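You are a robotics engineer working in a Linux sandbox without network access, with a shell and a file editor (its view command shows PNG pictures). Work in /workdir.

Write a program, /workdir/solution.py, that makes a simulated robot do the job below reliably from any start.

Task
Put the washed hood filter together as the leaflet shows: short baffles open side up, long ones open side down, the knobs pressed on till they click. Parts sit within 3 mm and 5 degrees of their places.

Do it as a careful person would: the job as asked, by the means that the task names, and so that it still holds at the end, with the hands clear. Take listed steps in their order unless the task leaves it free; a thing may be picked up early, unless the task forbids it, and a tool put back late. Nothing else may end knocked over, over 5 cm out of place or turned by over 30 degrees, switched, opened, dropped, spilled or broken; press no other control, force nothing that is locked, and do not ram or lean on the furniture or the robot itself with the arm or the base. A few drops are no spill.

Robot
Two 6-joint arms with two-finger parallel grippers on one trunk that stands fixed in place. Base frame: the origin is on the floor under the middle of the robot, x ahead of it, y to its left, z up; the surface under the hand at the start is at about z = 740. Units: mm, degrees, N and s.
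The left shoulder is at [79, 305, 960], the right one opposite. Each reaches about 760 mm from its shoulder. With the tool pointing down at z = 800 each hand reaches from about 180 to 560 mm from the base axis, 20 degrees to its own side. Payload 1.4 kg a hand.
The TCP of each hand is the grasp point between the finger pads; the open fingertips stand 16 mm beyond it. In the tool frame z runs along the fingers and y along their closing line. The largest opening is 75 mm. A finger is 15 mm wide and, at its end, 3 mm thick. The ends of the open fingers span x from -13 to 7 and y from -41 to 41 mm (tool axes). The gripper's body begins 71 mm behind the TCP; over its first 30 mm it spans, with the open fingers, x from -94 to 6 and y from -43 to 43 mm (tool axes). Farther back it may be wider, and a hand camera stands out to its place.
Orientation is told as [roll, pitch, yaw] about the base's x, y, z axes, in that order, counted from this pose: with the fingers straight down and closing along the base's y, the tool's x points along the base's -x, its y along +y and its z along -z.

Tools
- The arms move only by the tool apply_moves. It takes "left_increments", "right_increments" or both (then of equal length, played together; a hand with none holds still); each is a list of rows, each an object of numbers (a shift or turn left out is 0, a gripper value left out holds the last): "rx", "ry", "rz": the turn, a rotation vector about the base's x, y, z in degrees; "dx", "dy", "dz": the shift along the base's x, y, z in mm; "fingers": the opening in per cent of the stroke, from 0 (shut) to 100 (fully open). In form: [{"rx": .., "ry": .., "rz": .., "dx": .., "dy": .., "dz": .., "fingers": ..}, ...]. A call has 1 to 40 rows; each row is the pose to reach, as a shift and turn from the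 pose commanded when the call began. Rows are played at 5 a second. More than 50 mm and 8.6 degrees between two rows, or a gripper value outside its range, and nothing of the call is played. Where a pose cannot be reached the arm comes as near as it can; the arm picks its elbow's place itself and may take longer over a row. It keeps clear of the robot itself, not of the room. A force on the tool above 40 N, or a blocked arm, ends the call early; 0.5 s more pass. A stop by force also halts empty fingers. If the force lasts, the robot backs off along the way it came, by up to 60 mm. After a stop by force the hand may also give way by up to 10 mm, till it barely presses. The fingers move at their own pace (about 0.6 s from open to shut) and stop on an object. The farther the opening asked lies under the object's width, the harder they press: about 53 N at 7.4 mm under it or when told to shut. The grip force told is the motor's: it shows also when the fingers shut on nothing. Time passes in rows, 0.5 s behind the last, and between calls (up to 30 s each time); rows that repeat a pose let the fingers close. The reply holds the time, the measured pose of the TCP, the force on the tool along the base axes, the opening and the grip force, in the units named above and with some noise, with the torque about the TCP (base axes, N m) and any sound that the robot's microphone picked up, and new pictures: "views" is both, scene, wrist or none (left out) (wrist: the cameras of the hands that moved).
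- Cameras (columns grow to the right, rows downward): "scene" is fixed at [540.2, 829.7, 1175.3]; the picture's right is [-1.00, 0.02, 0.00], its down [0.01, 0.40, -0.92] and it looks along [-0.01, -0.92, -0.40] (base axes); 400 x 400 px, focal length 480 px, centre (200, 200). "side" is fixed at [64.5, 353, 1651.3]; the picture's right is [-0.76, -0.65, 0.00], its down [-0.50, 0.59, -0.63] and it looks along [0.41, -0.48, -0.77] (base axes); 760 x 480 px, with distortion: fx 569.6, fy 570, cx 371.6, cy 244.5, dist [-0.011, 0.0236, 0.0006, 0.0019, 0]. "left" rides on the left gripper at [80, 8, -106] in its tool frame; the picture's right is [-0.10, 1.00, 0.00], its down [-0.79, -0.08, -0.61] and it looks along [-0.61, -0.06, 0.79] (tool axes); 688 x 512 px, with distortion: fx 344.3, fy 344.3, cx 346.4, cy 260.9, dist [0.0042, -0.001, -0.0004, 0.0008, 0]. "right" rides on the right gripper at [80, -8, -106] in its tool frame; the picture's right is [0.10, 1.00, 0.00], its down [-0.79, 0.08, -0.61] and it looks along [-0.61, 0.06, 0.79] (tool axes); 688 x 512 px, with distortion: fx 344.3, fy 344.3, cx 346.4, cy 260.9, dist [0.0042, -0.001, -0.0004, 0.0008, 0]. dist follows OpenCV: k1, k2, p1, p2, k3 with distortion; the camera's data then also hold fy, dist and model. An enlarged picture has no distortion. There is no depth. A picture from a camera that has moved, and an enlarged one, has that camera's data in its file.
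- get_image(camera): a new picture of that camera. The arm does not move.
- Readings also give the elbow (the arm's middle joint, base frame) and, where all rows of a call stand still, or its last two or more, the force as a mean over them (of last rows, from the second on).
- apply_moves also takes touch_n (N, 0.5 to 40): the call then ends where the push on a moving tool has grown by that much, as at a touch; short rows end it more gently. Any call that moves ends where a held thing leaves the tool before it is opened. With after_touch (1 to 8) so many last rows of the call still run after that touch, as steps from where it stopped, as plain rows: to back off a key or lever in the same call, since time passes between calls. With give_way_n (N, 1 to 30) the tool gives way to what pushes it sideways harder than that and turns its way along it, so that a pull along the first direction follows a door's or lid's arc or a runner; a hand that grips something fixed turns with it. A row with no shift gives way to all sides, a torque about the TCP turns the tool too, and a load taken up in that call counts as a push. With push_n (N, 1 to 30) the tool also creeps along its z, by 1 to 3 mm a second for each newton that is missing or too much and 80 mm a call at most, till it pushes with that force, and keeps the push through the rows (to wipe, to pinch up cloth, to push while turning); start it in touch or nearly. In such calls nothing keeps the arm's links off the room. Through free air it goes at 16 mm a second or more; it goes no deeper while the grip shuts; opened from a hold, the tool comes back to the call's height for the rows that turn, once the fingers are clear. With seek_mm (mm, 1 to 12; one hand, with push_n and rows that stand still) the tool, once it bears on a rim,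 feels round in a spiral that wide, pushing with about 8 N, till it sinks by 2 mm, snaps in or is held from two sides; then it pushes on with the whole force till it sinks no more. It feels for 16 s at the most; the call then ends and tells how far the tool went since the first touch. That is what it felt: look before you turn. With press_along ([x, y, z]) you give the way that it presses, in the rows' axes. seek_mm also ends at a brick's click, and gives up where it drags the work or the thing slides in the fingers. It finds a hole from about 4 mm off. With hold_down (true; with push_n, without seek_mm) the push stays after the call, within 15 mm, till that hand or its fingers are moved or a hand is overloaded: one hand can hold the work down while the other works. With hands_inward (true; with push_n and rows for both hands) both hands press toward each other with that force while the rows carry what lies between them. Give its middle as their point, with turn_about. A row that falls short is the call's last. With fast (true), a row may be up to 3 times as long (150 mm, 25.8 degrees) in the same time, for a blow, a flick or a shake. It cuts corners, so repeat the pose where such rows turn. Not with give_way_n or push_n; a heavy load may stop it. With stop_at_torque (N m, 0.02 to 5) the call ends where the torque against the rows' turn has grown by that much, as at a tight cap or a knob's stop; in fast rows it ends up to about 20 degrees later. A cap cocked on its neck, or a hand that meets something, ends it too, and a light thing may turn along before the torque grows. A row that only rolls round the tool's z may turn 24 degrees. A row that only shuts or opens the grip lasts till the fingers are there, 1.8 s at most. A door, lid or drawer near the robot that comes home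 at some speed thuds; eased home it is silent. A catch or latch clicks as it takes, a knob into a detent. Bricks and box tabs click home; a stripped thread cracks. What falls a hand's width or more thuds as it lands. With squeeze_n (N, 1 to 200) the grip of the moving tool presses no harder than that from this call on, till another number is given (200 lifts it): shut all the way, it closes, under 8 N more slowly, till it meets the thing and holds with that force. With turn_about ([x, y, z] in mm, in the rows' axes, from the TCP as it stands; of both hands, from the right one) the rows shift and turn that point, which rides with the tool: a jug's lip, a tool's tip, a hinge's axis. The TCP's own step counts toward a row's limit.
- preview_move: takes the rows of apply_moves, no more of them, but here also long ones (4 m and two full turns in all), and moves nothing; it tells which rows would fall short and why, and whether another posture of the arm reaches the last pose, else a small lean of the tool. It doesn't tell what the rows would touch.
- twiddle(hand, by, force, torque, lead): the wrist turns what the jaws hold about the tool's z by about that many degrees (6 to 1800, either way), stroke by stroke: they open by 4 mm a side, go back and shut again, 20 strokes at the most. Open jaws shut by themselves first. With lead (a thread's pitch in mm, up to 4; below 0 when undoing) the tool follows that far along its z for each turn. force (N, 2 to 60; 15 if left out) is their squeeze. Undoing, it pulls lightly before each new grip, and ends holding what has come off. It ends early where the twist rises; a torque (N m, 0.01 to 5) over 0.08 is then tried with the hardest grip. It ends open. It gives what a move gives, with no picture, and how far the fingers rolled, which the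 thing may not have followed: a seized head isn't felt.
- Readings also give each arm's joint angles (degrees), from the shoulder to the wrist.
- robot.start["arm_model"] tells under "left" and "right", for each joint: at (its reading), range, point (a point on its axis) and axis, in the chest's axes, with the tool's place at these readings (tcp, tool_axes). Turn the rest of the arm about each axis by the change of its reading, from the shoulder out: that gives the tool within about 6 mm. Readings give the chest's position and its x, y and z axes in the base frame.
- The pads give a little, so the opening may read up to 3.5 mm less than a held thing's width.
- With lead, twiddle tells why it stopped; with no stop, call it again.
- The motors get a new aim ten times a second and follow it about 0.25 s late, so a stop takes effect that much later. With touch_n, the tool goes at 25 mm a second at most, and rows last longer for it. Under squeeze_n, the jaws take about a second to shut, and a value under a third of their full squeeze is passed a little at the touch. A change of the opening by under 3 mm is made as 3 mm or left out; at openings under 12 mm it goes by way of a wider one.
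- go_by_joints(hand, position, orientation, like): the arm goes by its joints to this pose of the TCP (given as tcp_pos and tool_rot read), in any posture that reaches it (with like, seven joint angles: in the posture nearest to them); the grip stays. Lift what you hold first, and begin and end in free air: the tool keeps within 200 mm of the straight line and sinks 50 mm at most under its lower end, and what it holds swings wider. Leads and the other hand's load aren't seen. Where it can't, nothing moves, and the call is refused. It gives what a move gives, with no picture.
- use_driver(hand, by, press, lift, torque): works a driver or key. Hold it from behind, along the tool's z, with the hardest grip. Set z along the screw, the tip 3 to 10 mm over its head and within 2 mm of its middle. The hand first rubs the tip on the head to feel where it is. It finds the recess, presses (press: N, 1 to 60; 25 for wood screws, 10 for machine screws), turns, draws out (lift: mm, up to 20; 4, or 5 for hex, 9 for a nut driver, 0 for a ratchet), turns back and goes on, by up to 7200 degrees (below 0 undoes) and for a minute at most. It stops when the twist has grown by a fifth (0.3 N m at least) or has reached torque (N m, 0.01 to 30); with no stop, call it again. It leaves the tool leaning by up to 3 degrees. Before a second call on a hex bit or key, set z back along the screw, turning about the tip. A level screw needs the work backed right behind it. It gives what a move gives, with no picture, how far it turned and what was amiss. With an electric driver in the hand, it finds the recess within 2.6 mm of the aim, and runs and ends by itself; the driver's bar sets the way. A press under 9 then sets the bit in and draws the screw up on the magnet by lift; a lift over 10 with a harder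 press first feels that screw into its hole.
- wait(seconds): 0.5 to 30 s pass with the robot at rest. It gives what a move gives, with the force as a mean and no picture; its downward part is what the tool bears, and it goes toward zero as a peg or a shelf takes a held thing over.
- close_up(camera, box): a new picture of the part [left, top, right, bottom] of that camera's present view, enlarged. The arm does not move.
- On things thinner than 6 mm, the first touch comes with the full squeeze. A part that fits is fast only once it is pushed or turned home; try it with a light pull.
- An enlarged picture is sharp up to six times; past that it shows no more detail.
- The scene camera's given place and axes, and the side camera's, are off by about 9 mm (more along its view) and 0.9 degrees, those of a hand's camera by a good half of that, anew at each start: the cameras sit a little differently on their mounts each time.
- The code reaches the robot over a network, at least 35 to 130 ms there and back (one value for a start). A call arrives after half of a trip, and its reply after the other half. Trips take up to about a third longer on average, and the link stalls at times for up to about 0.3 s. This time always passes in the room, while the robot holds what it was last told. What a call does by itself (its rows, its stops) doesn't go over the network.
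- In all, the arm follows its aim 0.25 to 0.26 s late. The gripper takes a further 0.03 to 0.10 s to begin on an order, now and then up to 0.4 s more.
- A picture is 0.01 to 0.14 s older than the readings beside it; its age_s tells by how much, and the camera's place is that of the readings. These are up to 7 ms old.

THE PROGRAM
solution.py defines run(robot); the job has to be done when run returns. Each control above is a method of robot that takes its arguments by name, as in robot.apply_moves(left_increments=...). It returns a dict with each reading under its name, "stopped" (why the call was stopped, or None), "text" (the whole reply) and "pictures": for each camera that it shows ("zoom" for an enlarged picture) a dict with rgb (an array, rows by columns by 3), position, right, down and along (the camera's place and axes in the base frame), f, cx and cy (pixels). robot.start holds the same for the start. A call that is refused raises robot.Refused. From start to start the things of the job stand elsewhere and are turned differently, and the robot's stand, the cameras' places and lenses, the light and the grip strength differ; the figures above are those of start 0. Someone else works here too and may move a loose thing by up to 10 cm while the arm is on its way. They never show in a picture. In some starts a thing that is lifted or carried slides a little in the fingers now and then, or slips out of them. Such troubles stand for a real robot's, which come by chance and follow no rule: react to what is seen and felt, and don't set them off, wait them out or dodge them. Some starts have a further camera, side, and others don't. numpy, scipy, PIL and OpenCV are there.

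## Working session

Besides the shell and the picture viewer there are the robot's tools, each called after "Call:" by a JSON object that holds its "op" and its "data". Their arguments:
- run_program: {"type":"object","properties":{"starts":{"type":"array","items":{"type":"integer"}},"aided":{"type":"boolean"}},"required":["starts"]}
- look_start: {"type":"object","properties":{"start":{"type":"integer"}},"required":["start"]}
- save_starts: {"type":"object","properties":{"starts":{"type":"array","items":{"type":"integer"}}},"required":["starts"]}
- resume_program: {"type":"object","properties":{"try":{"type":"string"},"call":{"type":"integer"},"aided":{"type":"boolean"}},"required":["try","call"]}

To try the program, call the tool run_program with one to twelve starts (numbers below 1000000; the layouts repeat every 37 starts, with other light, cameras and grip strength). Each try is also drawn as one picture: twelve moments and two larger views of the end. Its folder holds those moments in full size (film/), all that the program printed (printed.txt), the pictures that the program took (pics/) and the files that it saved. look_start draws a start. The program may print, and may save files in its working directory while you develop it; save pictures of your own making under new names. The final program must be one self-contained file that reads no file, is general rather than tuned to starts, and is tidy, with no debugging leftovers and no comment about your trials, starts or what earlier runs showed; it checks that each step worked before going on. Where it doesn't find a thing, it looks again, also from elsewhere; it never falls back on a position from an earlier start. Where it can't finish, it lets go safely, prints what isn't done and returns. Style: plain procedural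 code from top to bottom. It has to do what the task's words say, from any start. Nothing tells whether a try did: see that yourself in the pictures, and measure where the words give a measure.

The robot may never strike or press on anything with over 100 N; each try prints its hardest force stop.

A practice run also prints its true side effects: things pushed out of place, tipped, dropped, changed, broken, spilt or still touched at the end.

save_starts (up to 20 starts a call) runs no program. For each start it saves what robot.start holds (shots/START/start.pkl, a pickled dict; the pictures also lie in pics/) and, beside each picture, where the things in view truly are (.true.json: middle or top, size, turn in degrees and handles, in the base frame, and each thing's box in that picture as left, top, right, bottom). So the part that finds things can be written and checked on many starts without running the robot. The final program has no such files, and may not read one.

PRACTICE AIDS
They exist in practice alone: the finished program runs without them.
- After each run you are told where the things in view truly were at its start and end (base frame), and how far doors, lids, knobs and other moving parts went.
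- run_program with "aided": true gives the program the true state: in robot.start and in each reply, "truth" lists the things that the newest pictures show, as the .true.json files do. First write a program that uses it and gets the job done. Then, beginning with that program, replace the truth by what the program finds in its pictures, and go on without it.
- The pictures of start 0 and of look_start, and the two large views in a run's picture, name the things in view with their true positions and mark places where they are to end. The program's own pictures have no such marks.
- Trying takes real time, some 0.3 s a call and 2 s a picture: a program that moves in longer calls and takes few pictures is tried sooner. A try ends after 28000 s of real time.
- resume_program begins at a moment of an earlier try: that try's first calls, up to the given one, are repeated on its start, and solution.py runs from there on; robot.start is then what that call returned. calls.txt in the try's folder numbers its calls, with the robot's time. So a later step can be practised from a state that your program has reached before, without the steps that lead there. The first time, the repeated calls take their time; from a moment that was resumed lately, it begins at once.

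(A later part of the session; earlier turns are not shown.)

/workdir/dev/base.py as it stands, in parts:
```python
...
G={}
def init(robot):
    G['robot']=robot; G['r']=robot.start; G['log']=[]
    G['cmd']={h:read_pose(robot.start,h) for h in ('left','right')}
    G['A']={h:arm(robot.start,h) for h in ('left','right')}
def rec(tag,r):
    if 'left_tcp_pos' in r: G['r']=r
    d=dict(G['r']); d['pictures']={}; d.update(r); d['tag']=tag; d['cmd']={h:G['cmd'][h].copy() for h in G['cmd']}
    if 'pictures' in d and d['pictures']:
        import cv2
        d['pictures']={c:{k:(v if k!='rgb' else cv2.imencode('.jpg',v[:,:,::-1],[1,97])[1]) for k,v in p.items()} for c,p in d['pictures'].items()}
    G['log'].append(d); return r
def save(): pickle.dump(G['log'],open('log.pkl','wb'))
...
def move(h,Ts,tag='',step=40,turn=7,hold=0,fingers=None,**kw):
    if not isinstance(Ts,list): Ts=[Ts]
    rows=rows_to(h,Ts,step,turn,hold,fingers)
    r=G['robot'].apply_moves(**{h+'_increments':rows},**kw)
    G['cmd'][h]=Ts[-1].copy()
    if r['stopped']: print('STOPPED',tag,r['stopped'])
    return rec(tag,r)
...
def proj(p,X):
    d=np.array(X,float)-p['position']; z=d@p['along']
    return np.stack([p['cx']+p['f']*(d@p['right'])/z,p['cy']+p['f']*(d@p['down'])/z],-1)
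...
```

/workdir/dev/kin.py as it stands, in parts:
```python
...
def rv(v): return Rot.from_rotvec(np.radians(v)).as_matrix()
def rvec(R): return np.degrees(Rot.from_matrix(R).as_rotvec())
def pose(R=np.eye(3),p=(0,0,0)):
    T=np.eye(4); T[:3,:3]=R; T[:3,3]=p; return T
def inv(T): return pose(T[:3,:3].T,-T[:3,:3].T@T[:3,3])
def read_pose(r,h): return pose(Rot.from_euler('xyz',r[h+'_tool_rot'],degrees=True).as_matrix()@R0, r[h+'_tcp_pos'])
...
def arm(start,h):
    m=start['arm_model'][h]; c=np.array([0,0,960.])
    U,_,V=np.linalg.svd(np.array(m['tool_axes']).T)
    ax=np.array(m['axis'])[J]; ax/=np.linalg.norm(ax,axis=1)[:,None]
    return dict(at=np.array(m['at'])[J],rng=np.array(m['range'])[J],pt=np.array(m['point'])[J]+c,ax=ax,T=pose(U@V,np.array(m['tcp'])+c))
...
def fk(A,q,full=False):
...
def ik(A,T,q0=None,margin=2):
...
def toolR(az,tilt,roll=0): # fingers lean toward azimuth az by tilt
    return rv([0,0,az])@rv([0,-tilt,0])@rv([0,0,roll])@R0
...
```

```bash
cd /workdir/dev; cat > vis.py <<'E'
import numpy as np, cv2
from scipy.spatial import ConvexHull
from kin import *
def apply(T,P): return np.asarray(P,float)@T[:3,:3].T+T[:3,3]
def nudge(T,d): return pose(rv(d[3:])@T[:3,:3],T[:3,3]+d[:3])
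def gap(A,B): return np.r_[A[:3,3]-B[:3,3],rvec(A[:3,:3]@B[:3,:3].T)]
def solid(points):
    hull=ConvexHull(points); eq=hull.equations; edges=[]
    for i,tri in enumerate(hull.simplices):
        for k,j in enumerate(hull.neighbors[i]):
            if j>i and eq[i,:3]@eq[j,:3]<0.99999:
                a,b=hull.points[np.delete(tri,k)]
                edges.append(np.r_[a,b,eq[i,:3],eq[j,:3]])
    planes=eq[np.unique(np.round(eq,4)+0.0,axis=0,return_index=True)[1]]
    return dict(planes=planes,edges=np.array(edges),points=hull.points[hull.vertices])
def block(*layers):
    return solid([(x,y,z) for x0,x1,y0,y1,z in layers for x in (x0,x1) for y in (y0,y1)])
def box(x0,x1,y0,y1,z0,z1): return block((x0,x1,y0,y1,z0),(x0,x1,y0,y1,z1))
def lathe(x,y,*rings):
    a=np.arange(24)*np.pi/12
    return solid(np.vstack([np.c_[x+r*np.cos(a),y+r*np.sin(a),np.full(24,z)] for r,z in rings]))
def model(solids,step=4):
    E=np.vstack([s['edges'] for s in solids]); L=np.linalg.norm(E[:,3:6]-E[:,:3],axis=1)
    n=np.ceil(L/step).astype(int); i=np.repeat(np.arange(len(E)),n)
    t=np.concatenate([(np.arange(k)+.5)/k for k in n]); E=E[i]
    M=dict(solids=solids,P=E[:,:3]+t[:,None]*(E[:,3:6]-E[:,:3]),D=(E[:,3:6]-E[:,:3])/L[i,None],N1=E[:,6:9],N2=E[:,9:12],W=np.minimum(1,(L/n)[i]/(.7*step)))
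    keep=np.ones(len(i),bool)
    for a,b in (('N1','N2'),('N2','N1')):
        inward=M[b]-M[a]*np.sum(M[a]*M[b],1)[:,None]; inward/=-np.linalg.norm(inward,axis=1)[:,None]
        free=~inside(solids,M['P']+.1*M[a]-.3*inward)
        keep&=free|~inside(solids,M['P']+.1*M[b]+.1*M[a]*0) if False else True
    keep&=~inside(solids,M['P']+.1*(M['N1']+M['N2']))
    return {k:(v if k=='solids' else v[keep]) for k,v in M.items()}
def inside(solids,P):
    out=np.zeros(len(P),bool)
    for s in solids: out|=(P@s['planes'][:,:3].T+s['planes'][:,3]<0).all(1)
    return out
def hidden(solids,eye,P,grow=-.15):
    out=np.zeros(len(P),bool); ray=P-eye
    for s in solids:
        d0=s['planes'][:,:3]@eye+s['planes'][:,3]-grow
        k=ray@s['planes'][:,:3].T; k[np.abs(k)<1e-9]=1e-9; t=-d0/k
        out|=np.where(k<0,t,0).max(1)<np.where(k>0,t,1).min(1).clip(max=1)
    return out
def shot_of(p):
    rgb=p['rgb']; f,cx,cy=p['f'],p['cx']-.5,p['cy']-.5
    if 'dist' in p:
        K=np.array([[f,0,cx],[0,p['fy'],cy],[0,0,1]]); K2=K.copy(); K2[1,1]=f
        mx,my=cv2.initUndistortRectifyMap(K,np.array(p['dist'],float),None,K2,rgb.shape[1::-1],cv2.CV_32F)
        rgb=cv2.remap(rgb,mx,my,cv2.INTER_CUBIC,borderMode=cv2.BORDER_REPLICATE)
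    U,_,V=np.linalg.svd(np.c_[p['right'],p['down'],p['along']])
    img=cv2.GaussianBlur(np.log(rgb.astype(np.float32)+25),(0,0),.7)
    return dict(rgb=rgb,img=img,f=f,c=np.array([cx,cy]),T=pose(U@V,p['position']))
def pixels(shot,Pc): return shot['c']+shot['f']*Pc[:,:2]/np.maximum(Pc[:,2:],1)
def seen(shot,M,T,others=()):
    eye=apply(inv(T),shot['T'][:3,3]); ray=M['P']-eye
    f1=np.sum(ray*M['N1'],1)<0; f2=np.sum(ray*M['N2'],1)<0
    Pc=apply(inv(shot['T'])@T,M['P']); u=pixels(shot,Pc); h,w=shot['rgb'].shape[:2]
    ok=((f1!=f2)|(f1&(np.sum(M['N1']*M['N2'],1)<.95)))&(Pc[:,2]>15)&(u>3).all(1)&(u<[w-4,h-4]).all(1)
    i=np.flatnonzero(ok); i=i[~hidden(M['solids'],eye,M['P'][i])]
    for solids,To,grow in others:
        i=i[~hidden(solids,apply(inv(To),shot['T'][:3,3]),apply(inv(To)@T,M['P'][i]),grow)]
    return i
def edge_geometry(shot,P,D,T):
    C=inv(shot['T']); Pw=apply(T,P); Pc=apply(C,Pw); Dc=D@(C@T)[:3,:3].T
    u=pixels(shot,Pc); t=Dc[:,:2]-Pc[:,:2]*Dc[:,2:]/Pc[:,2:]; tl=np.linalg.norm(t,axis=1)+1e-9; t/=tl[:,None]
    n=np.c_[-t[:,1],t[:,0]]
    g=(np.c_[n,-np.sum(n*Pc[:,:2],1)/Pc[:,2]]*shot['f']/Pc[:,2:])@C[:3,:3]
    return u,t,n,np.c_[g,np.radians(np.cross(Pw-T[:3,3],g))],tl*shot['f']/Pc[:,2]
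def profiles(shot,u,t,n,reach):
    s=np.arange(-reach-1,reach+1.01,.5); acc=0
    for k in (-2,-1,0,1,2):
        q=((u+k*t)[:,None]+s[None,:,None]*n[:,None]).astype(np.float32)
        acc=acc+cv2.remap(shot['img'],q[...,0],q[...,1],cv2.INTER_LINEAR,borderMode=cv2.BORDER_REPLICATE)
    return np.linalg.norm(acc[:,4:]-acc[:,:-4],axis=2)/10 if False else np.linalg.norm(acc[:,3:-1]-acc[:,1:-3],axis=2)/5
def peaks(R,reach,floor=.012):
    a,b,c=R[:,:-2],R[:,1:-1],R[:,2:]
    top=(b>a)&(b>=c)&(b>floor)
    d=-reach+.5*(np.arange(1,R.shape[1]-1)+np.clip(.5*(a-c)/np.minimum(a-2*b+c,-1e-9),-.5,.5))
    e=np.maximum(b-floor,0)
    return d,np.where(top,e/(e+.04),0)
def fit(shot,M,T0,sigma,others=(),reach=8,start=None,ret=False):
    T=T0 if start is None else start; prior=np.diag(1/np.array(sigma,float)**2)
    for rch,widths in ((reach,np.geomspace(reach/2,1.2,8)),(4,(1.2,1,.8,.7,.6,.6))):
        i=seen(shot,M,T,others)
        if len(i)<6: return T,0,prior
        u,t,n,Jm,sc=edge_geometry(shot,M['P'][i],M['D'][i],T)
        d,S=peaks(profiles(shot,u,t,n,rch),rch); W=M['W'][i]*np.minimum(1,sc/1.0); x=np.zeros(6); off=gap(T,T0)
        for wd in widths:
            e=d-(Jm@x)[:,None]; p=S*np.exp(-.5*(e/wd)**2); tot=p.sum(1)
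            r=(p*e).sum(1)/(tot+1e-9); w=W*tot/(tot+.25)
            H=(Jm.T*w)@Jm/(4*wd*wd)+prior
            x+=np.linalg.solve(H,Jm.T@(w*r)/(4*wd*wd)-prior@(x+off))
        T=nudge(T,x)
    score=(W*(S*np.exp(-.5*(e/1.)**2)).max(1)).sum()/W.sum()
    if ret: return T,score,H,(i,u,n,Jm,r+Jm@x,w)
    return T,score,H
def search(shot,M,T0,sigma,others=(),reach=30,seed=0,rounds=7,n=1500):
    rng=np.random.default_rng(seed); i=seen(shot,M,T0,others)
    if len(i)<6: return T0
    if len(i)>500: i=rng.choice(i,500,replace=False)
    u,t,nn,Jm,sc=edge_geometry(shot,M['P'][i],M['D'][i],T0)
    R=profiles(shot,u,t,nn,reach); R=(R/(R+.08)).astype(np.float32); W=M['W'][i]*np.minimum(1,sc)
    X=rng.normal(size=(4*n,6))*sigma; X[0]=0; rows=np.arange(len(i))
    for blur in np.geomspace(reach/6,1,rounds):
        B=cv2.GaussianBlur(R,(0,1),sigmaX=2*blur)-cv2.GaussianBlur(R,(0,1),sigmaX=8*blur); B[:,[0,-1]]=0
        k=np.clip(np.rint(2*(X@Jm.T+reach)),0,R.shape[1]-1).astype(int)
        s=B[rows,k]@W/W.sum(); s=s/max(s.max(),1e-6)-.01*((X/sigma)**2).sum(1)
        best=X[np.argsort(-s)[:n//25]]
        C=np.linalg.inv(Jm.T@Jm/len(i)/(.6*blur)**2+np.diag(4/np.array(sigma,float)**2))
        X=np.vstack([best,np.repeat(best,24,0)+rng.normal(size=(len(best)*24,6))@np.linalg.cholesky(C).T])
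    return nudge(T0,best[0])
def draw(shot,items,scale=1):
    im=cv2.resize(shot['rgb'][:,:,::-1],None,fx=scale,fy=scale,interpolation=cv2.INTER_CUBIC)
    for M,T,others,col in items:
        i=seen(shot,M,T,others); u=pixels(shot,apply(inv(shot['T'])@T,M['P'][i]))
        for q in (u+.5)*scale-.5: cv2.circle(im,(int(q[0]*16),int(q[1]*16)),10,col,-1,cv2.LINE_AA,4)
    return im
def load(run):
    L=pickle.load(open(f'/workdir/runs/{run}/log.pkl','rb'))
    for d in L:
        for p in d['pictures'].values(): p['rgb']=cv2.imdecode(p['rgb'],1)[:,:,::-1].copy()
    return L
E
cat > fm.py <<'E'
from vis import *
FP=dict(pxi=80.1,pyi=122.5,pz=22,sx=89,sy=132.3,sr=3,pitch=52,bxi=82.6,bxo=95.6,bw=12.3,bz=20,bxi2=81.5,bxo2=96.5,bw2=14.1,bz2=15.5,lx=64.3,lz=3,stz=8,stx=82,stx2=80.8,stz2=5.5,txi=66.4,txo=80.3,tw=5.5,tw2=7.9,tz=15.3,tz2=10.7,rz=18,rz2=14,ryi=125,ryi2=122.5,ryo=140,ryo2=142,wz=19,wz2=15,wxi=96.8,wxi2=96.7,wxt=99,wxo=100.5)
def frame_solids(v):
    g=type('o',(),v); S=[]
    for s in (-1,1):
        S.append(block((-g.pxi,g.pxi,s*g.ryi2,s*g.ryo2,0),(-g.pxi,g.pxi,s*g.ryi2,s*g.ryo2,g.rz2),(-g.pxi,g.pxi,s*g.ryi,s*g.ryo,g.rz)))
        Y=g.pyi
        S.append(box(s*g.lx,s*98,-Y,Y,0,g.lz))
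        S.append(block((s*g.stx2,s*98,-Y,Y,1),(s*g.stx2,s*98,-Y,Y,g.stz2),(s*g.stx,s*98,-Y,Y,g.stz)))
        S.append(block((s*g.wxi2,s*g.wxo,-Y,Y,0),(s*g.wxi2,s*g.wxo,-Y,Y,g.wz2),(s*g.wxt,s*g.wxo,-Y,Y,g.wz)))
        for t in (-1,1):
            S.append(box(s*g.pxi,s*100.5,t*g.pyi,t*142,0,g.pz))
            S.append(lathe(s*g.sx,t*g.sy,(g.sr,20),(g.sr,37),(g.sr-1,38)))
        for y in np.array([-1.5,-.5,.5,1.5])*g.pitch:
            S.append(block((s*g.txi,s*g.txo,y-g.tw2,y+g.tw2,1),(s*g.txi,s*g.txo,y-g.tw2,y+g.tw2,g.tz2),(s*g.txi,s*g.txo,y-g.tw,y+g.tw,g.tz)))
            S.append(block((s*g.bxi2,s*g.bxo2,y-g.bw2,y+g.bw2,2),(s*g.bxi2,s*g.bxo2,y-g.bw2,y+g.bw2,g.bz2),(s*g.bxi,s*g.bxo,y-g.bw,y+g.bw,g.bz)))
    return S
def rough_fingers(w=75):
    return [solid([(x,s*(w/2+y),z) for x,y,z in [(7,0,16),(-8,0,16),(7,3,16),(-8,3,16),(7,0,-71),(7,28,-71),(-94,0,-71),(-94,10,-71)]]) for s in (-1,1)]+[box(-94,8,-65,65,-130,-60)]
if __name__=='__main__':
    FR=model(frame_solids(FP)); print(len(FR['P'])); out=[]; ims=[]
    for run in ('004_start0','004_start9','004_start17'):
        L=load(run); F=[t for t in L[0]['truth'] if t['name']=='filter frame'][0]
        T0=pose(rv([0,0,F['yaw']+90]),F['centre'][:2]+[744])
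        for k,d in enumerate(L):
            if d['tag']!='look': continue
            h=list(d['pictures'])[0]; s=shot_of(d['pictures'][h]); oth=[(rough_fingers(),read_pose(d,h),5)]
            t0=time.time(); best=None
            for seed in range(3):
                T=search(s,FR,T0,[8,8,6,2,2,2],oth,reach=45,seed=seed); T,sc,H=fit(s,FR,T,[10,10,10,4,4,4],oth,reach=6)
                if best is None or sc>best[1]: best=(T,sc)
            T,sc=best
            print(run,k,h,round(sc,2),gap(T,T0),round(time.time()-t0,2)); out.append((run,k,h,T,sc)); ims.append(draw(s,[(FR,T,oth,(0,255,0))]))
    pickle.dump(out,open('fits.pkl','wb'))
    cv2.imwrite('m.png',np.vstack([np.hstack(ims[i:i+24:12]) for i in (0,25)]))
E
python3 fm.py
```

```text
3540
004_start0 3 left 0.51 [-9.05200246 19.45167391 -7.17868841  2.10358274  2.09117031  1.6559    ] 0.46
004_start0 5 left 0.36 [  0.94438715   7.84323237 -12.18687798   0.82569932   2.5597996
   0.61798183] 0.44
004_start0 6 left 0.5 [-8.49244067 19.4585729  -9.4313144   1.9422537   2.97839597  1.41968268] 0.41
004_start0 7 left 0.51 [-7.64245502 16.74753111 -7.4344315   1.77674686  2.85810582  1.41911887] 0.38
004_start0 8 left 0.49 [-5.0884359  20.97509372 -7.24709645  1.78150079  3.4429943   1.58608111] 0.39
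004_start0 10 left 0.29 [ -4.61278966 -11.18049811  -5.70931496  -0.48079546   4.41527273
   1.09537963] 0.4
004_start0 11 left 0.48 [-8.30778162 12.67574048 -6.16792394  1.76023474  2.1928922   1.6909678 ] 0.37
004_start0 12 left 0.35 [-1.08744828 -2.86410393 -8.92136326  0.7607721   4.04147458  1.47234743] 0.4
004_start0 13 left 0.25 [-4.40665089 18.12640839 -5.35070991 -1.88630332  3.47375939  1.22840083] 0.43
004_start0 15 left 0.39 [14.92400301 -2.89411724 17.37672412 -0.05297251 -0.36440307  2.13423821] 0.39
004_start0 16 left 0.54 [-8.59382064 20.97205115 -5.06453529  2.10774967  2.15065427  1.49053081] 0.43
004_start0 17 left 0.52 [-7.13306741 17.15949466 -6.51656639  1.92727232  2.80545481  1.58474118] 0.37
004_start0 19 right 0.6 [ 4.6607864  -5.75424283 -3.08348622 -2.45496396  0.70132268  0.72319518] 0.39
004_start0 21 right 0.6 [ 1.20487254  2.25711701 -3.43562874 -2.03845502  0.67197353  0.59029787] 0.38
004_start0 22 right 0.62 [ 1.47220759 -1.38481263 -6.95520465 -2.21464011  0.77302324  0.32930429] 0.42
004_start0 23 right 0.57 [ 4.54019608  1.47761059 -2.75555697 -2.14925625  0.49207863  0.65321163] 0.4
004_start0 24 right 0.6 [ 0.81921085  1.02806879 -4.79542967 -1.83142191  0.76432322  0.64473382] 0.43
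004_start0 26 right 0.64 [ 4.65944152 -3.37098536 -3.94047959 -2.26122916  0.55869959  0.87818581] 0.41
004_start0 27 right 0.63 [ 2.40121153 -2.01129788 -5.58224135 -1.89162027  0.50643189  0.84350305] 0.42
004_start0 28 right 0.64 [ 5.15939699 -6.37504448 -2.45074954 -2.38843424  0.62770566  1.07028101] 0.46
004_start0 29 right 0.61 [ 5.85391093 -6.46250837 -1.86483096 -2.40853308  0.70740038  0.73361121] 0.43
004_start0 31 right 0.6 [-0.17796329  0.72764726 -4.88521974 -2.02924091  0.80527794  0.75040542] 0.43
004_start0 32 right 0.66 [ 2.81125154 -2.65198982 -5.19178392 -2.32547769  0.57434725  0.89446394] 0.43
004_start0 33 right 0.6 [ 2.66988723  1.77666865 -4.61995184 -2.18120348  0.45987027  0.57349576] 0.38
004_start9 3 left 0.56 [ 3.2312517  -0.22748031 -0.37141215  2.07691639  0.02765443 -1.1235771 ] 0.39
004_start9 5 left 0.62 [ 1.35308575  0.00509882  1.57837546  1.04688335 -0.2320311  -1.38001019] 0.38
004_start9 6 left 0.59 [ 5.08423061  0.96727752 -0.19241568  2.01737887  0.05419869 -1.09502574] 0.39
004_start9 7 left 0.63 [ 1.50654146  0.52805748 -0.47722992  1.64039311  0.4142852  -1.57567476] 0.4
004_start9 8 left 0.6 [ 4.02632665  0.65795774  1.46648108  1.54645482  0.12383188 -1.6348135 ] 0.36
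004_start9 10 left 0.56 [ 5.32489232 -0.79932596  3.27422272  1.76324057  0.0867184  -1.5487787 ] 0.34
004_start9 11 left 0.57 [ 3.28124967  0.6717     -0.27484322  2.01821936  0.20826908 -1.14995319] 0.37
004_start9 12 left 0.6 [ 4.41363414 -0.81175283  1.69002467  1.54529124  0.21723032 -1.64329823] 0.38
004_start9 13 left 0.59 [ 4.58759545  0.77498056  1.95136657  1.81294164 -0.04201797 -1.00552614] 0.36
004_start9 15 left 0.63 [ 2.29391915  0.71504097 -3.34949289  2.17484335  0.16539541 -1.36506374] 0.39
004_start9 16 left 0.62 [ 0.02742997  0.84754913  1.07180727  0.92535418  0.179644   -1.9239011 ] 0.41
004_start9 17 left 0.61 [ 4.59121475  2.0092133   0.30596262  2.01928701  0.43201639 -1.05091081] 0.38
004_start9 19 right 0.6 [ 6.19929327  1.37947879 -6.89558002  0.26307265 -0.07398578  1.35239737] 0.36
004_start9 21 right 0.57 [ 9.41901385  4.00406322 -3.21135    -0.15936298  0.01861224  0.98839189] 0.39
004_start9 22 right 0.63 [ 5.83063211  1.55320897 -5.68105302  0.13491786  0.24999852  1.26957883] 0.39
004_start9 23 right 0.57 [ 4.83342409 -1.47010909 -7.0065953   0.41022645  0.04199958  1.24500752] 0.38
004_start9 24 right 0.59 [ 9.30760027  7.90059036 -2.86352422 -0.00961575 -0.11931644  1.32732572] 0.36
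004_start9 26 right 0.62 [ 6.46041778  3.95291247 -5.42140613  0.34306058  0.05446243  1.21039299] 0.42
004_start9 27 right 0.62 [ 8.46596384  5.26912903 -5.42290075 -0.04778837 -0.18248255  1.14132906] 0.43
004_start9 28 right 0.59 [ 5.57695392  2.65314715 -6.84010995  0.39910894 -0.2361994   1.50191914] 0.4
004_start9 29 right 0.56 [ 8.27755894  5.23957821 -3.63695416  0.07151422  0.02604814  1.285186  ] 0.38
004_start9 31 right 0.62 [ 8.24559232  3.97009807 -4.9335532   0.0924297   0.32715495  1.10828728] 0.39
004_start9 32 right 0.6 [ 8.58328321  1.76812425 -5.36718581  0.07192965  0.17417521  1.08710414] 0.4
004_start9 33 right 0.59 [ 9.42972756  9.20417074 -2.29970449 -0.05857203 -0.12000092  1.30309538] 0.4
004_start17 3 left 0.56 [ 6.4547982   3.4915257   7.09102972 -0.88767537 -2.38290075  1.40040686] 0.36
004_start17 5 left 0.55 [ 6.72744783  5.19100849  7.39236854 -0.81842062 -2.17767346  1.79098932] 0.38
004_start17 6 left 0.53 [ 8.40475397 -1.13640439  6.77876017 -0.82445074 -1.38280141  1.877722  ] 0.39
004_start17 7 left 0.58 [ 8.86398537  2.28137887 12.67497128 -1.08797892 -0.72764196  1.41274042] 0.39
004_start17 8 left 0.54 [ 4.87369796 -2.06506819  7.98517423 -1.70761816 -1.73069509  1.49051875] 0.37
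004_start17 10 left 0.58 [10.41444735  3.66720257  6.80484559 -0.34317558 -1.46066514  1.72914339] 0.39
004_start17 11 left 0.58 [ 6.42912292 -3.43673372 10.70176409 -1.86041454 -1.60734125  1.2637168 ] 0.43
004_start17 12 left 0.55 [ 6.21351191  5.34091596 10.07861281 -1.13380789 -1.38572686  1.77246297] 0.44
004_start17 13 left 0.58 [ 9.23873717  3.22189071  6.65181768 -0.57763162 -1.58325186  1.82040897] 0.44
004_start17 15 left 0.55 [ 9.05490653  4.67971872  8.19203638 -0.75533254 -1.6050867   1.86688295] 0.36
004_start17 16 left 0.54 [ 4.76032053  7.40603064  8.82353957 -0.56606474 -1.6469969   1.76492222] 0.38
004_start17 17 left 0.55 [ 5.94997257  5.28500892  6.4186052  -0.62031588 -2.0845683   1.44339309] 0.42
004_start17 19 right 0.61 [ -3.75339026 -13.85789542  -5.38915844  -3.29880602   0.46905127
   2.51119164] 0.39
004_start17 21 right 0.59 [ -6.04861128 -13.56539135  -6.3975177   -3.59488038   0.82117955
   2.41491937] 0.37
004_start17 22 right 0.62 [ -5.6565405  -16.2280492   -6.76035009  -3.30861319   0.71253464
   2.3776152 ] 0.38
004_start17 23 right 0.62 [ -7.05850264 -13.48716049  -5.09737242  -3.21449609   0.68656092
   2.60036567] 0.41
004_start17 24 right 0.64 [ -6.06431402 -17.48676797  -5.8653443   -3.14702798   0.699633
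   2.46764816] 0.42
004_start17 26 right 0.64 [ -6.00266339 -14.91906583  -3.2835315   -3.16554184   0.6622029
   2.65194961] 0.41
004_start17 27 right 0.61 [ -6.0747463  -13.1389825   -4.12726599  -3.39012436   0.82391482
   2.54999331] 0.41
004_start17 28 right 0.6 [ -7.33296578 -14.78308395  -5.54691189  -3.64227295   0.95249313
   2.43045137] 0.43
004_start17 29 right 0.61 [ -4.498823   -15.68205539  -6.62132489  -3.32404319   0.7195271
   2.49437096] 0.4
004_start17 31 right 0.6 [  0.40020715 -14.1819553   -2.59036793  -3.18988256   0.16405937
   2.57931999] 0.41
004_start17 32 right 0.63 [ -6.18643541 -15.91618713  -1.52335109  -3.00801848   0.98474721
   2.74153205] 0.39
004_start17 33 right 0.62 [ -5.66056366 -13.76816171  -3.13407192  -3.0797327    0.60746213
   2.8026485 ] 0.4
```

View /workdir/dev/m.png

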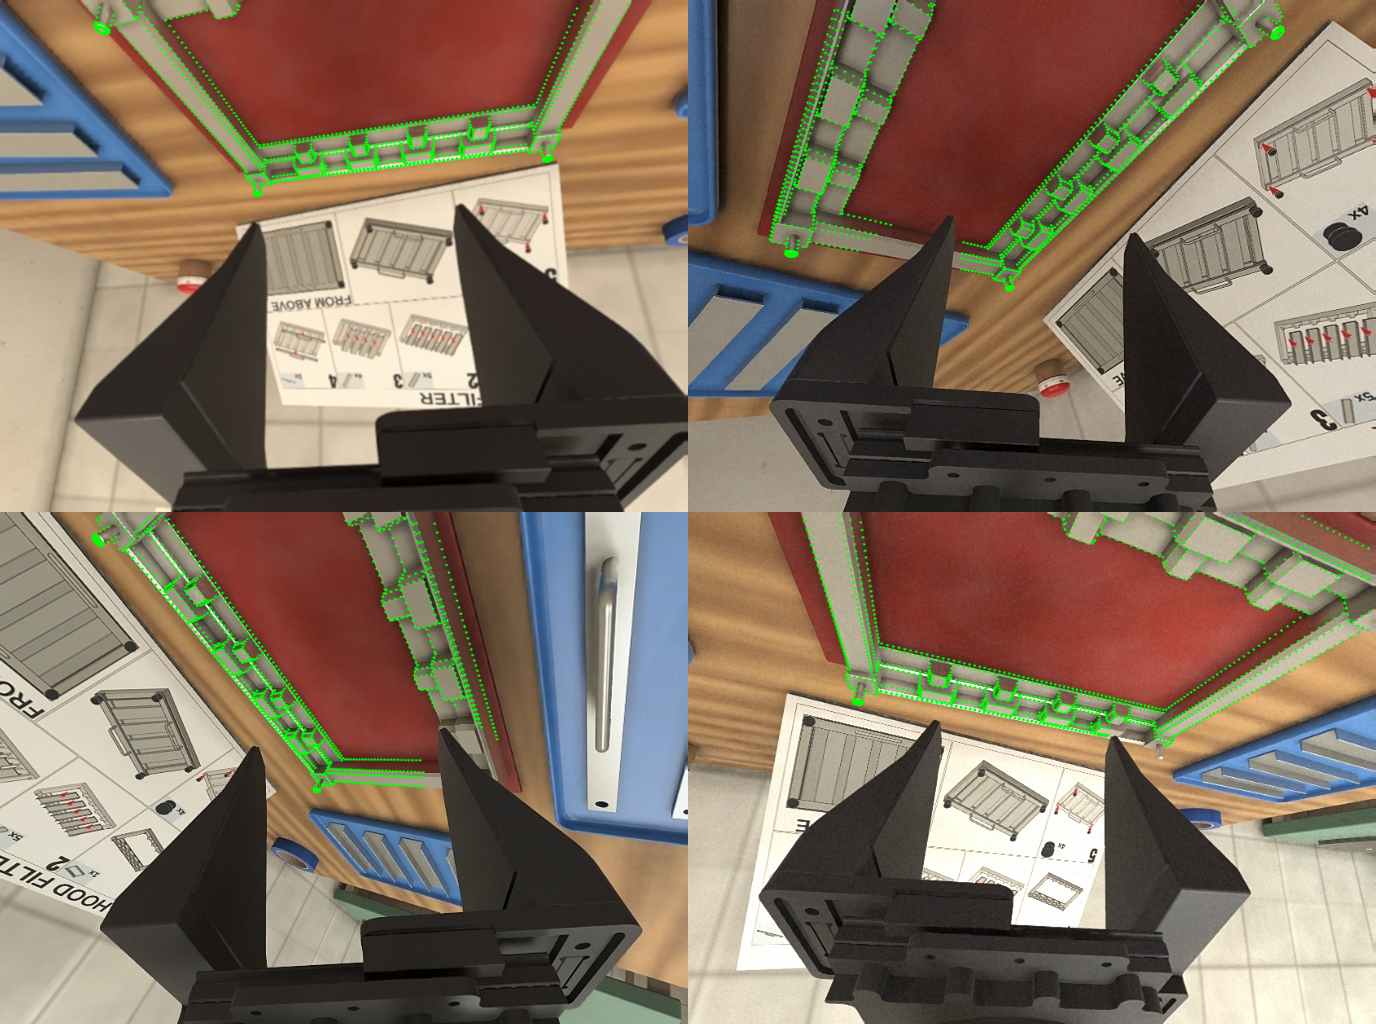

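```bash
cd /workdir/dev; sed -i 's/^from kin import \*/from kin import *\nnp.set_printoptions(precision=2,suppress=True,linewidth=170)/' vis.py; cat > ba.py <<'E'
from vis import *
from scipy.spatial import cKDTree
def refine(build,par,views,fixed=(),iters=4,step=4,reach=4,lam=4):
    """views: list of [list of shots, T, sigma, others]"""
    par=dict(par); names=[k for k in par if k not in fixed]
    for it in range(iters):
        M=model(build(par),step); dP=[]
        for k in names:
            M2=model(build({**par,k:par[k]+.02}),step)
            key=lambda M:np.c_[M['P'],5*(M['N1']+M['N2'])]
            dist,j=cKDTree(key(M2)).query(key(M)); e=M2['P'][j]-M['P']; e-=M['D']*np.sum(e*M['D'],1)[:,None]
            e[np.linalg.norm(e,axis=1)>.1]=0; dP.append(e/.02)
        dP=np.array(dP); A=np.eye(len(names))*lam; b=np.zeros(len(names)); scs=[]
        for v in views:
            shots,T,sig,oth=v[:4]; T,sc,H=fit(shots[0],M,T,sig,oth,reach=reach); v[1]=T; scs.append(sc)
            Js=[];rs=[];ws=[]
            for s in shots:
                i=seen(s,M,T,oth)
                if len(i)<6: continue
                rch=4 if s is shots[0] else 8
                u,t,n,Jm,scl=edge_geometry(s,M['P'][i],M['D'][i],T); d,S=peaks(profiles(s,u,t,n,rch),rch)
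                wd=(1.3 if it<iters-2 else .8)*rch/4; p=S*np.exp(-.5*(d/wd)**2); tot=p.sum(1); r=(p*d).sum(1)/(tot+1e-9)
                w=M['W'][i]*np.minimum(1,scl)*tot/(tot+.25)/(rch/4)**2
                Js.append(np.c_[Jm,np.einsum('kij,ij->ik',dP[:,i],Jm[:,:3]@T[:3,:3])]); rs.append(r); ws.append(w)
            if not Js: continue
            Jm=np.vstack(Js);r=np.concatenate(rs);w=np.concatenate(ws); H=(Jm.T*w)@Jm; g=Jm.T@(w*r); H[:6,:6]+=np.diag(4/np.array(sig,float)**2)
            K=np.linalg.solve(H[:6,:6],H[:6,6:]); A+=H[6:,6:]-H[6:,:6]@K; b+=g[6:]-K.T@g[:6]
        x=np.linalg.solve(A,b)
        for k,d in zip(names,x): par[k]=round(float(par[k]+d),2)
        print(it,round(np.mean(scs),3),np.abs(x).max().round(2))
    print(par); return par
if __name__=='__main__':
    from fm import *
    fits=pickle.load(open('fits.pkl','rb')); Ls={r:load(r) for r in {f[0] for f in fits}}; views=[]; keys=[]
    for run,k,h,T,sc in fits:
        if sc<.47: continue
        d=Ls[run][k]; shots=[shot_of(d['pictures'][h])]
        if Ls[run][k+1]['tag'].startswith('zoom'): shots.append(shot_of(Ls[run][k+1]['pictures']['zoom']))
        views.append([shots,T,[10,10,10,4,4,4],[(rough_fingers(),read_pose(d,h),4)]]); keys.append((run,k,h))
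    par=refine(frame_solids,FP,views,fixed=('wxo','ryo2'),iters=8)
    pickle.dump((par,[(*k,v[1]) for k,v in zip(keys,views)]),open('fits2.pkl','wb'))
    M=model(frame_solids(par),1.5); z=[v for v in views if len(v[0])>1]
    cv2.imwrite('m.png',np.vstack([np.hstack([draw(z[j][0][1],[(M,z[j][1],(),(0,255,0))])[:500] for j in js]) for js in ((6,7),(9,10))]))
E
python3 ba.py
```

```text
0 0.587 1.13
1 0.643 0.27
2 0.66 0.6
3 0.662 0.71
4 0.667 0.51
5 0.67 0.29
6 0.677 0.63
7 0.682 0.33
{'pxi': 79.16, 'pyi': 121.99, 'pz': 22.49, 'sx': 88.35, 'sy': 132.05, 'sr': 2.8, 'pitch': 52.05, 'bxi': 82.34, 'bxo': 95.53, 'bw': 11.93, 'bz': 20.74, 'bxi2': 81.4, 'bxo2': 96.4, 'bw2': 14.28, 'bz2': 16.78, 'lx': 63.78, 'lz': 3.34, 'stz': 7.14, 'stx': 81.0, 'stx2': 81.19, 'stz2': 6.65, 'txi': 65.8, 'txo': 80.79, 'tw': 5.4, 'tw2': 8.23, 'tz': 15.8, 'tz2': 10.82, 'rz': 18.03, 'rz2': 14.64, 'ryi': 123.59, 'ryi2': 121.72, 'ryo': 140.19, 'ryo2': 142, 'wz': 19.34, 'wz2': 13.09, 'wxi': 96.8, 'wxi2': 95.74, 'wxt': 97.71, 'wxo': 100.5}
```

View /workdir/dev/m.png

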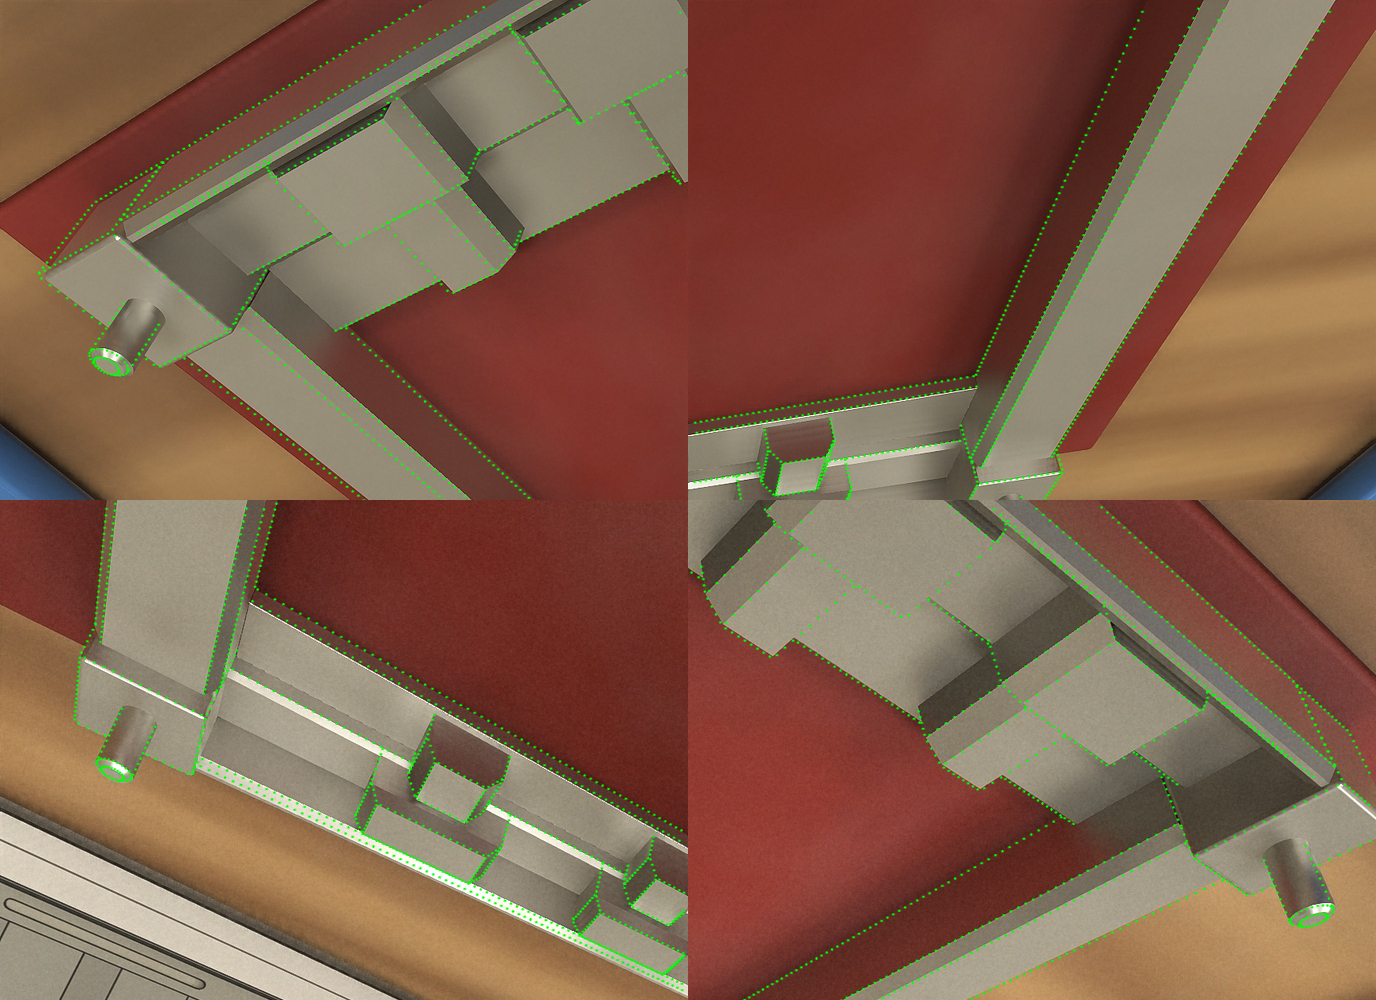

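```bash
cd /workdir/dev; python3 - <<'E'
s=open('fm.py').read()
s=s.replace("(s*g.wxt,s*g.wxo,-Y,Y,g.wz)","(s*g.wxt,s*g.wxu,-Y,Y,g.wz)")
import re,pickle
par=pickle.load(open('fits2.pkl','rb'))[0]; par.pop('wxi'); par.update(wxi2=96.5,wz2=16,wxt=97.7,wxu=99.3,wz=19.5,stx2=81,stz2=6,stx=82,stz=8.5,sr=3,pyi=122,ryi2=122)
s=re.sub(r"FP=dict\(.*\)\n","FP="+repr(par)+"\n",s)
open('fm.py','w').write(s)
E
python3 ba.py | tail -2
cat > ke.py <<'E'
from vis import *
from scipy.optimize import least_squares
par,fits=pickle.load(open('fits2.pkl','rb'))
for run in ('004_start0','004_start9','004_start17'):
    L=load(run); F=[t for t in L[0]['truth'] if t['name']=='filter frame'][0]
    T0=pose(rv([0,0,F['yaw']+90]),F['centre'][:2]+[744]); D={}
    for r,k,h,T in fits:
        if r!=run: continue
        d=L[k]; s=shot_of(d['pictures'][h]); A=arm(L[0],h)
        CT=pose(np.array([[-.097,.995,0],[-.79,-.077,-.608],[-.605,-.059,.794]]).T*np.array([[1,1,1]]),[0,0,0])
        q=np.array(d[h+'_joint angles'])[J]; Tr=read_pose(d,h); q,e=ik(A,Tr,q,margin=-5)
        D.setdefault(h,[]).append((q,Tr,s['T'],inv(s['T'])@T))
    def grav(A,q):
        T,Jm,P=fk(A,q,True); ax=Jm[3:].T; mid=[(P[1]+P[2])/2,(P[2]+P[3])/2,P[3]*.5+P[4]*.5,P[5],apply(T,[-40,0,-100])]; m=[1.4,1.0,.45,.4,.8]
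        return np.array([sum(ax[j]@np.cross((mid[i]-P[j])/1000,[0,0,-9.8*m[i]]) for i in range(5) if i+1>=j) for j in range(6)])
    for mode in ('off','off+cam','off+cam+grav','off+cam+base','off+cam+grav+base'):
        def unpack(x): return {h:x[3+24*i:27+24*i] for i,h in enumerate(('left','right'))}
        def res(x):
            TF=nudge(T0,np.r_[x[:2],0,0,0,x[2]]); out=[]
            for h,y in unpack(x).items():
                A=arm(L[0],h)
                for q,Tr,Tc,CF in D[h]:
                    dq=y[:6]+(y[12:18]*grav(A,q) if 'grav' in mode else 0)
                    T=fk(A,q+dq)@inv(fk(A,q))@Tc
                    if 'cam' in mode: T=T@pose(rv(y[9:12]),y[6:9])
                    if 'base' in mode: T=pose(np.eye(3),A['pt'][0])@pose(rv(y[21:24]),y[18:21])@pose(np.eye(3),-A['pt'][0])@T
                    out+=list(gap(T@CF,TF)*[1,1,1,3,3,3])
            return np.r_[out,x[:3]*1,.02*x[3:]]
        s=least_squares(res,np.zeros(51),max_nfev=8); e=s.fun[:-51].reshape(-1,6)/[1,1,1,3,3,3]
        print(run,mode,e.std(0))
        if mode in('off+cam+grav',):
            for h,y in unpack(s.x).items(): print('    ',h,y[:6],y[6:12],y[12:18])
E
python3 ke.py
```

```text
7 0.703 0.2
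{'pxi': 79.45, 'pyi': 122.14, 'pz': 22.68, 'sx': 88.68, 'sy': 132.24, 'sr': 2.84, 'pitch': 52.06, 'bxi': 82.74, 'bxo': 95.95, 'bw': 11.93, 'bz': 20.97, 'bxi2': 81.66, 'bxo2': 97.64, 'bw2': 14.28, 'bz2': 17.06, 'lx': 64.09, 'lz': 3.55, 'stz': 7.24, 'stx': 81.28, 'stx2': 81.39, 'stz2': 6.84, 'txi': 66.1, 'txo': 81.11, 'tw': 5.39, 'tw2': 8.24, 'tz': 16.05, 'tz2': 11.1, 'rz': 18.26, 'rz2': 14.85, 'ryi': 123.67, 'ryi2': 121.83, 'ryo': 140.3, 'ryo2': 142, 'wz': 19.18, 'wz2': 17.8, 'wxi2': 97.37, 'wxt': 97.32, 'wxo': 100.5, 'wxu': 98.21}
004_start0 off [1.78 2.42 0.92 0.24 0.16 0.13]
004_start0 off+cam [0.76 1.12 0.69 0.27 0.14 0.11]
004_start0 off+cam+grav [0.74 0.97 0.35 0.21 0.16 0.12]
     left [ 0.75 -4.83 12.22 -4.92 -0.81 -5.48] [-11.69 -10.47   7.59  -0.26   2.72  -3.35] [ 0.    0.18 -1.67  2.49 -4.27 -1.22]
     right [-0.38 -4.88  3.13 -2.09 -1.13 -0.01] [-0.2  -5.03  0.11 -0.14 -0.72  0.84] [ 0.    0.17  0.03 -0.04  3.04 -4.32]
004_start0 off+cam+base [0.28 0.58 0.3  0.12 0.11 0.09]
004_start0 off+cam+grav+base [0.31 0.53 0.23 0.11 0.07 0.09]
004_start9 off [1.23 2.01 1.15 0.19 0.17 0.11]
004_start9 off+cam [0.49 0.84 0.59 0.16 0.11 0.13]
004_start9 off+cam+grav [0.49 0.8  0.45 0.11 0.11 0.11]
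     left [-0.55 -2.79  1.59 -0.31 -0.98 -0.67] [-7.61 -7.64  2.93 -1.02  1.77 -1.68] [-0.    0.13 -0.11  0.85  2.43  3.38]
     right [-0.25 -0.65 -1.46 -0.43  0.73 -1.94] [ 9.55  1.6  -9.   -0.34 -1.29  1.95] [-0.    0.01  0.41  0.21  0.86 10.54]
004_start9 off+cam+base [0.46 0.66 0.34 0.08 0.09 0.11]
004_start9 off+cam+grav+base [0.46 0.61 0.25 0.09 0.07 0.09]
004_start17 off [1.78 1.98 1.3  0.27 0.22 0.13]
004_start17 off+cam [0.63 0.76 0.8  0.13 0.11 0.14]
004_start17 off+cam+grav [0.53 0.78 0.51 0.12 0.11 0.11]
     left [ 0.12  0.78 -1.87  0.8   0.26  2.99] [ 4.23 -5.68  0.93  0.6  -2.8   3.61] [-0.   -0.04  0.23  0.2  -0.32 -7.78]
     right [ 0.32 -5.23  7.56 -3.1   0.13  9.47] [-11.19  -5.98  12.33  -0.6    3.91  -4.99] [-0.    0.16 -0.53  0.05  2.24 12.71]
004_start17 off+cam+base [0.44 0.7  0.38 0.07 0.08 0.09]
004_start17 off+cam+grav+base [0.38 0.66 0.35 0.06 0.07 0.09]
```

```bash
cd /workdir/dev; cat > fr.py <<'E'
from vis import *
for run in ('004_start0','004_start9','004_start17'):
  L=pickle.load(open(f'/workdir/runs/{run}/log.pkl','rb'))
  for h in ('left','right'):
    A=arm(L[0],h); E=[];S=[]
    for a,d in zip(L,L[1:]):
        if d['tag']!='look' or h not in d['pictures']: continue
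        q0=np.array(d[h+'_joint angles'])[J]; q,_=ik(A,read_pose(d,h),q0,margin=-5); qc,_=ik(A,d['cmd'][h],q0,margin=-5)
        C=d['cmd'][h]; g=gap(a['cmd'][h],C); qb,_=ik(A,nudge(C,g*.1),qc,margin=-5)
        E.append(qc-q); S.append(np.sign(qc-qb))
    E=np.array(E);S=np.array(S)
    c=[np.linalg.lstsq(np.c_[np.ones(len(E)),S[:,j]],E[:,j],rcond=None)[0] for j in range(6)]; c=np.array(c)
    print(run,h,'bias',c[:,0],'db',c[:,1],'res',(E-c[:,0]-S*c[:,1]).std(0))
E
python3 fr.py
cd ..; cat > solution.py <<'E'
import sys; sys.path.insert(0,'/workdir/dev')
from base import *
def run(robot):
    init(robot); rec('start',robot.start)
    h='left'; A=G['A'][h]
    T=pose(toolR(0,30),[560,130,850]); q0,e=ik(A,T)
    move(h,[pose(toolR(0,20),[450,250,900]),T],'go',hold=2)
    for i in range(6): rec('wait',robot.wait(seconds=.5))
    rng=np.random.default_rng(0)
    for s in [1]*6+[-1]*12+[1]*12+[-1]*6:
        q0=q0+s*np.array([.15,.15,.2,.3,.3,.3]); move(h,fk(A,q0),'step')
    for amp,n in ((1,6),(2,6),(1,10)):
      for k in range(6):
        q1=q0+rng.normal(size=6)*.7
        Ts=[fk(A,q1+amp*np.array([.6,.8,1,1.2,1.2,1.2])*(-1)**i*(1-i/n)) for i in range(n+1)]
        move(h,Ts,f'dither{amp}_{n}',step=49,turn=8.5)
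    for k in range(8):
        q1=q0+rng.normal(size=6)*.7; move(h,fk(A,q1),'plain'); rec('after',robot.wait(seconds=1))
    for w in (100,80,60,45,30,10,0):
        move(h,G['cmd'][h],'fing',fingers=w,hold=3,views='wrist')
    save()
E
```

```text
004_start0 left bias [ 0.01  0.38 -0.59  0.19  0.    0.09] db [ 0.16 -0.13 -0.19  0.03  0.27  0.27] res [0.09 0.64 0.94 0.54 0.16 0.12]
004_start0 right bias [ 0.06  0.06 -0.13  0.03  0.06  0.17] db [0.16 0.34 0.5  0.49 0.28 0.34] res [0.11 0.44 0.72 0.43 0.18 0.14]
004_start9 left bias [-0.16  0.11 -0.32  0.16 -0.06 -0.1 ] db [0.2  0.52 0.43 0.47 0.24 0.29] res [0.19 0.33 0.84 0.49 0.19 0.19]
004_start9 right bias [-0.09  0.03 -0.31  0.03 -0.09 -0.1 ] db [0.13 0.59 0.71 0.34 0.26 0.29] res [0.1  0.46 0.86 0.52 0.15 0.16]
004_start17 left bias [-0.    0.29 -0.62  0.29  0.03  0.06] db [0.09 0.72 0.86 0.59 0.29 0.28] res [0.15 0.29 0.54 0.33 0.15 0.18]
004_start17 right bias [ 0.02 -0.08  0.09 -0.06  0.01  0.02] db [0.1  0.47 0.35 0.17 0.27 0.26] res [0.06 0.2  0.35 0.3  0.09 0.13]
```

Call:
{"op": "run_program", "data": {"starts": [3]}}

```text
start 3: the program ran to its end; ended at 115 s after 84 calls; force stops 0; side effects: none; picture: runs/005_start3/film.png
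truly, at the start (base frame, mm): filter frame middle [562.0, 50.0, 763.0], turned -90.0 degrees; short baffle middle [363.0, 388.0, 750.0], turned 3.0 degrees; short baffle middle [426.0, 394.0, 750.0], turned 1.0 degrees; short baffle middle [489.0, 391.0, 750.0], turned 3.0 degrees; short baffle middle [552.0, 397.0, 750.0], turned 1.0 degrees; short baffle middle [615.0, 395.0, 750.0], turned 3.0 degrees; long baffle middle [446.0, -302.0, 750.0], turned -14.0 degrees; long baffle middle [508.0, -313.0, 750.0], turned -12.0 degrees; long baffle middle [569.0, -331.0, 750.0], turned -14.0 degrees; long baffle middle [631.0, -342.0, 750.0], turned -12.0 degrees; clamp bar middle [357.0, 83.0, 762.0], turned -90.0 degrees; clamp bar middle [405.0, 83.0, 762.0], turned -90.0 degrees; black snap knob middle [404.0, -206.0, 754.0], turned -103.0 degrees; black snap knob middle [392.0, -259.0, 754.0], turned -103.0 degrees; black snap knob middle [379.0, -311.0, 754.0], turned -103.0 degrees; black snap knob middle [367.0, -364.0, 754.0], turned -103.0 degrees
truly, at the end (base frame, mm): filter frame middle [562.0, 50.0, 763.0], turned -90.0 degrees; short baffle middle [363.0, 388.0, 750.0], turned 3.0 degrees; short baffle middle [426.0, 394.0, 750.0], turned 1.0 degrees; short baffle middle [489.0, 391.0, 750.0], turned 3.0 degrees; short baffle middle [552.0, 397.0, 750.0], turned 1.0 degrees; short baffle middle [615.0, 395.0, 750.0], turned 3.0 degrees; long baffle middle [446.0, -302.0, 750.0], turned -14.0 degrees; long baffle middle [508.0, -313.0, 750.0], turned -12.0 degrees; long baffle middle [569.0, -331.0, 750.0], turned -14.0 degrees; long baffle middle [631.0, -342.0, 750.0], turned -12.0 degrees; clamp bar middle [357.0, 83.0, 762.0], turned -90.0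 degrees; clamp bar middle [405.0, 83.0, 762.0], turned -90.0 degrees; black snap knob middle [404.0, -206.0, 754.0], turned -103.0 degrees; black snap knob middle [392.0, -259.0, 754.0], turned -103.0 degrees; black snap knob middle [379.0, -311.0, 754.0], turned -103.0 degrees; black snap knob middle [367.0, -364.0, 754.0], turned -103.0 degrees
```

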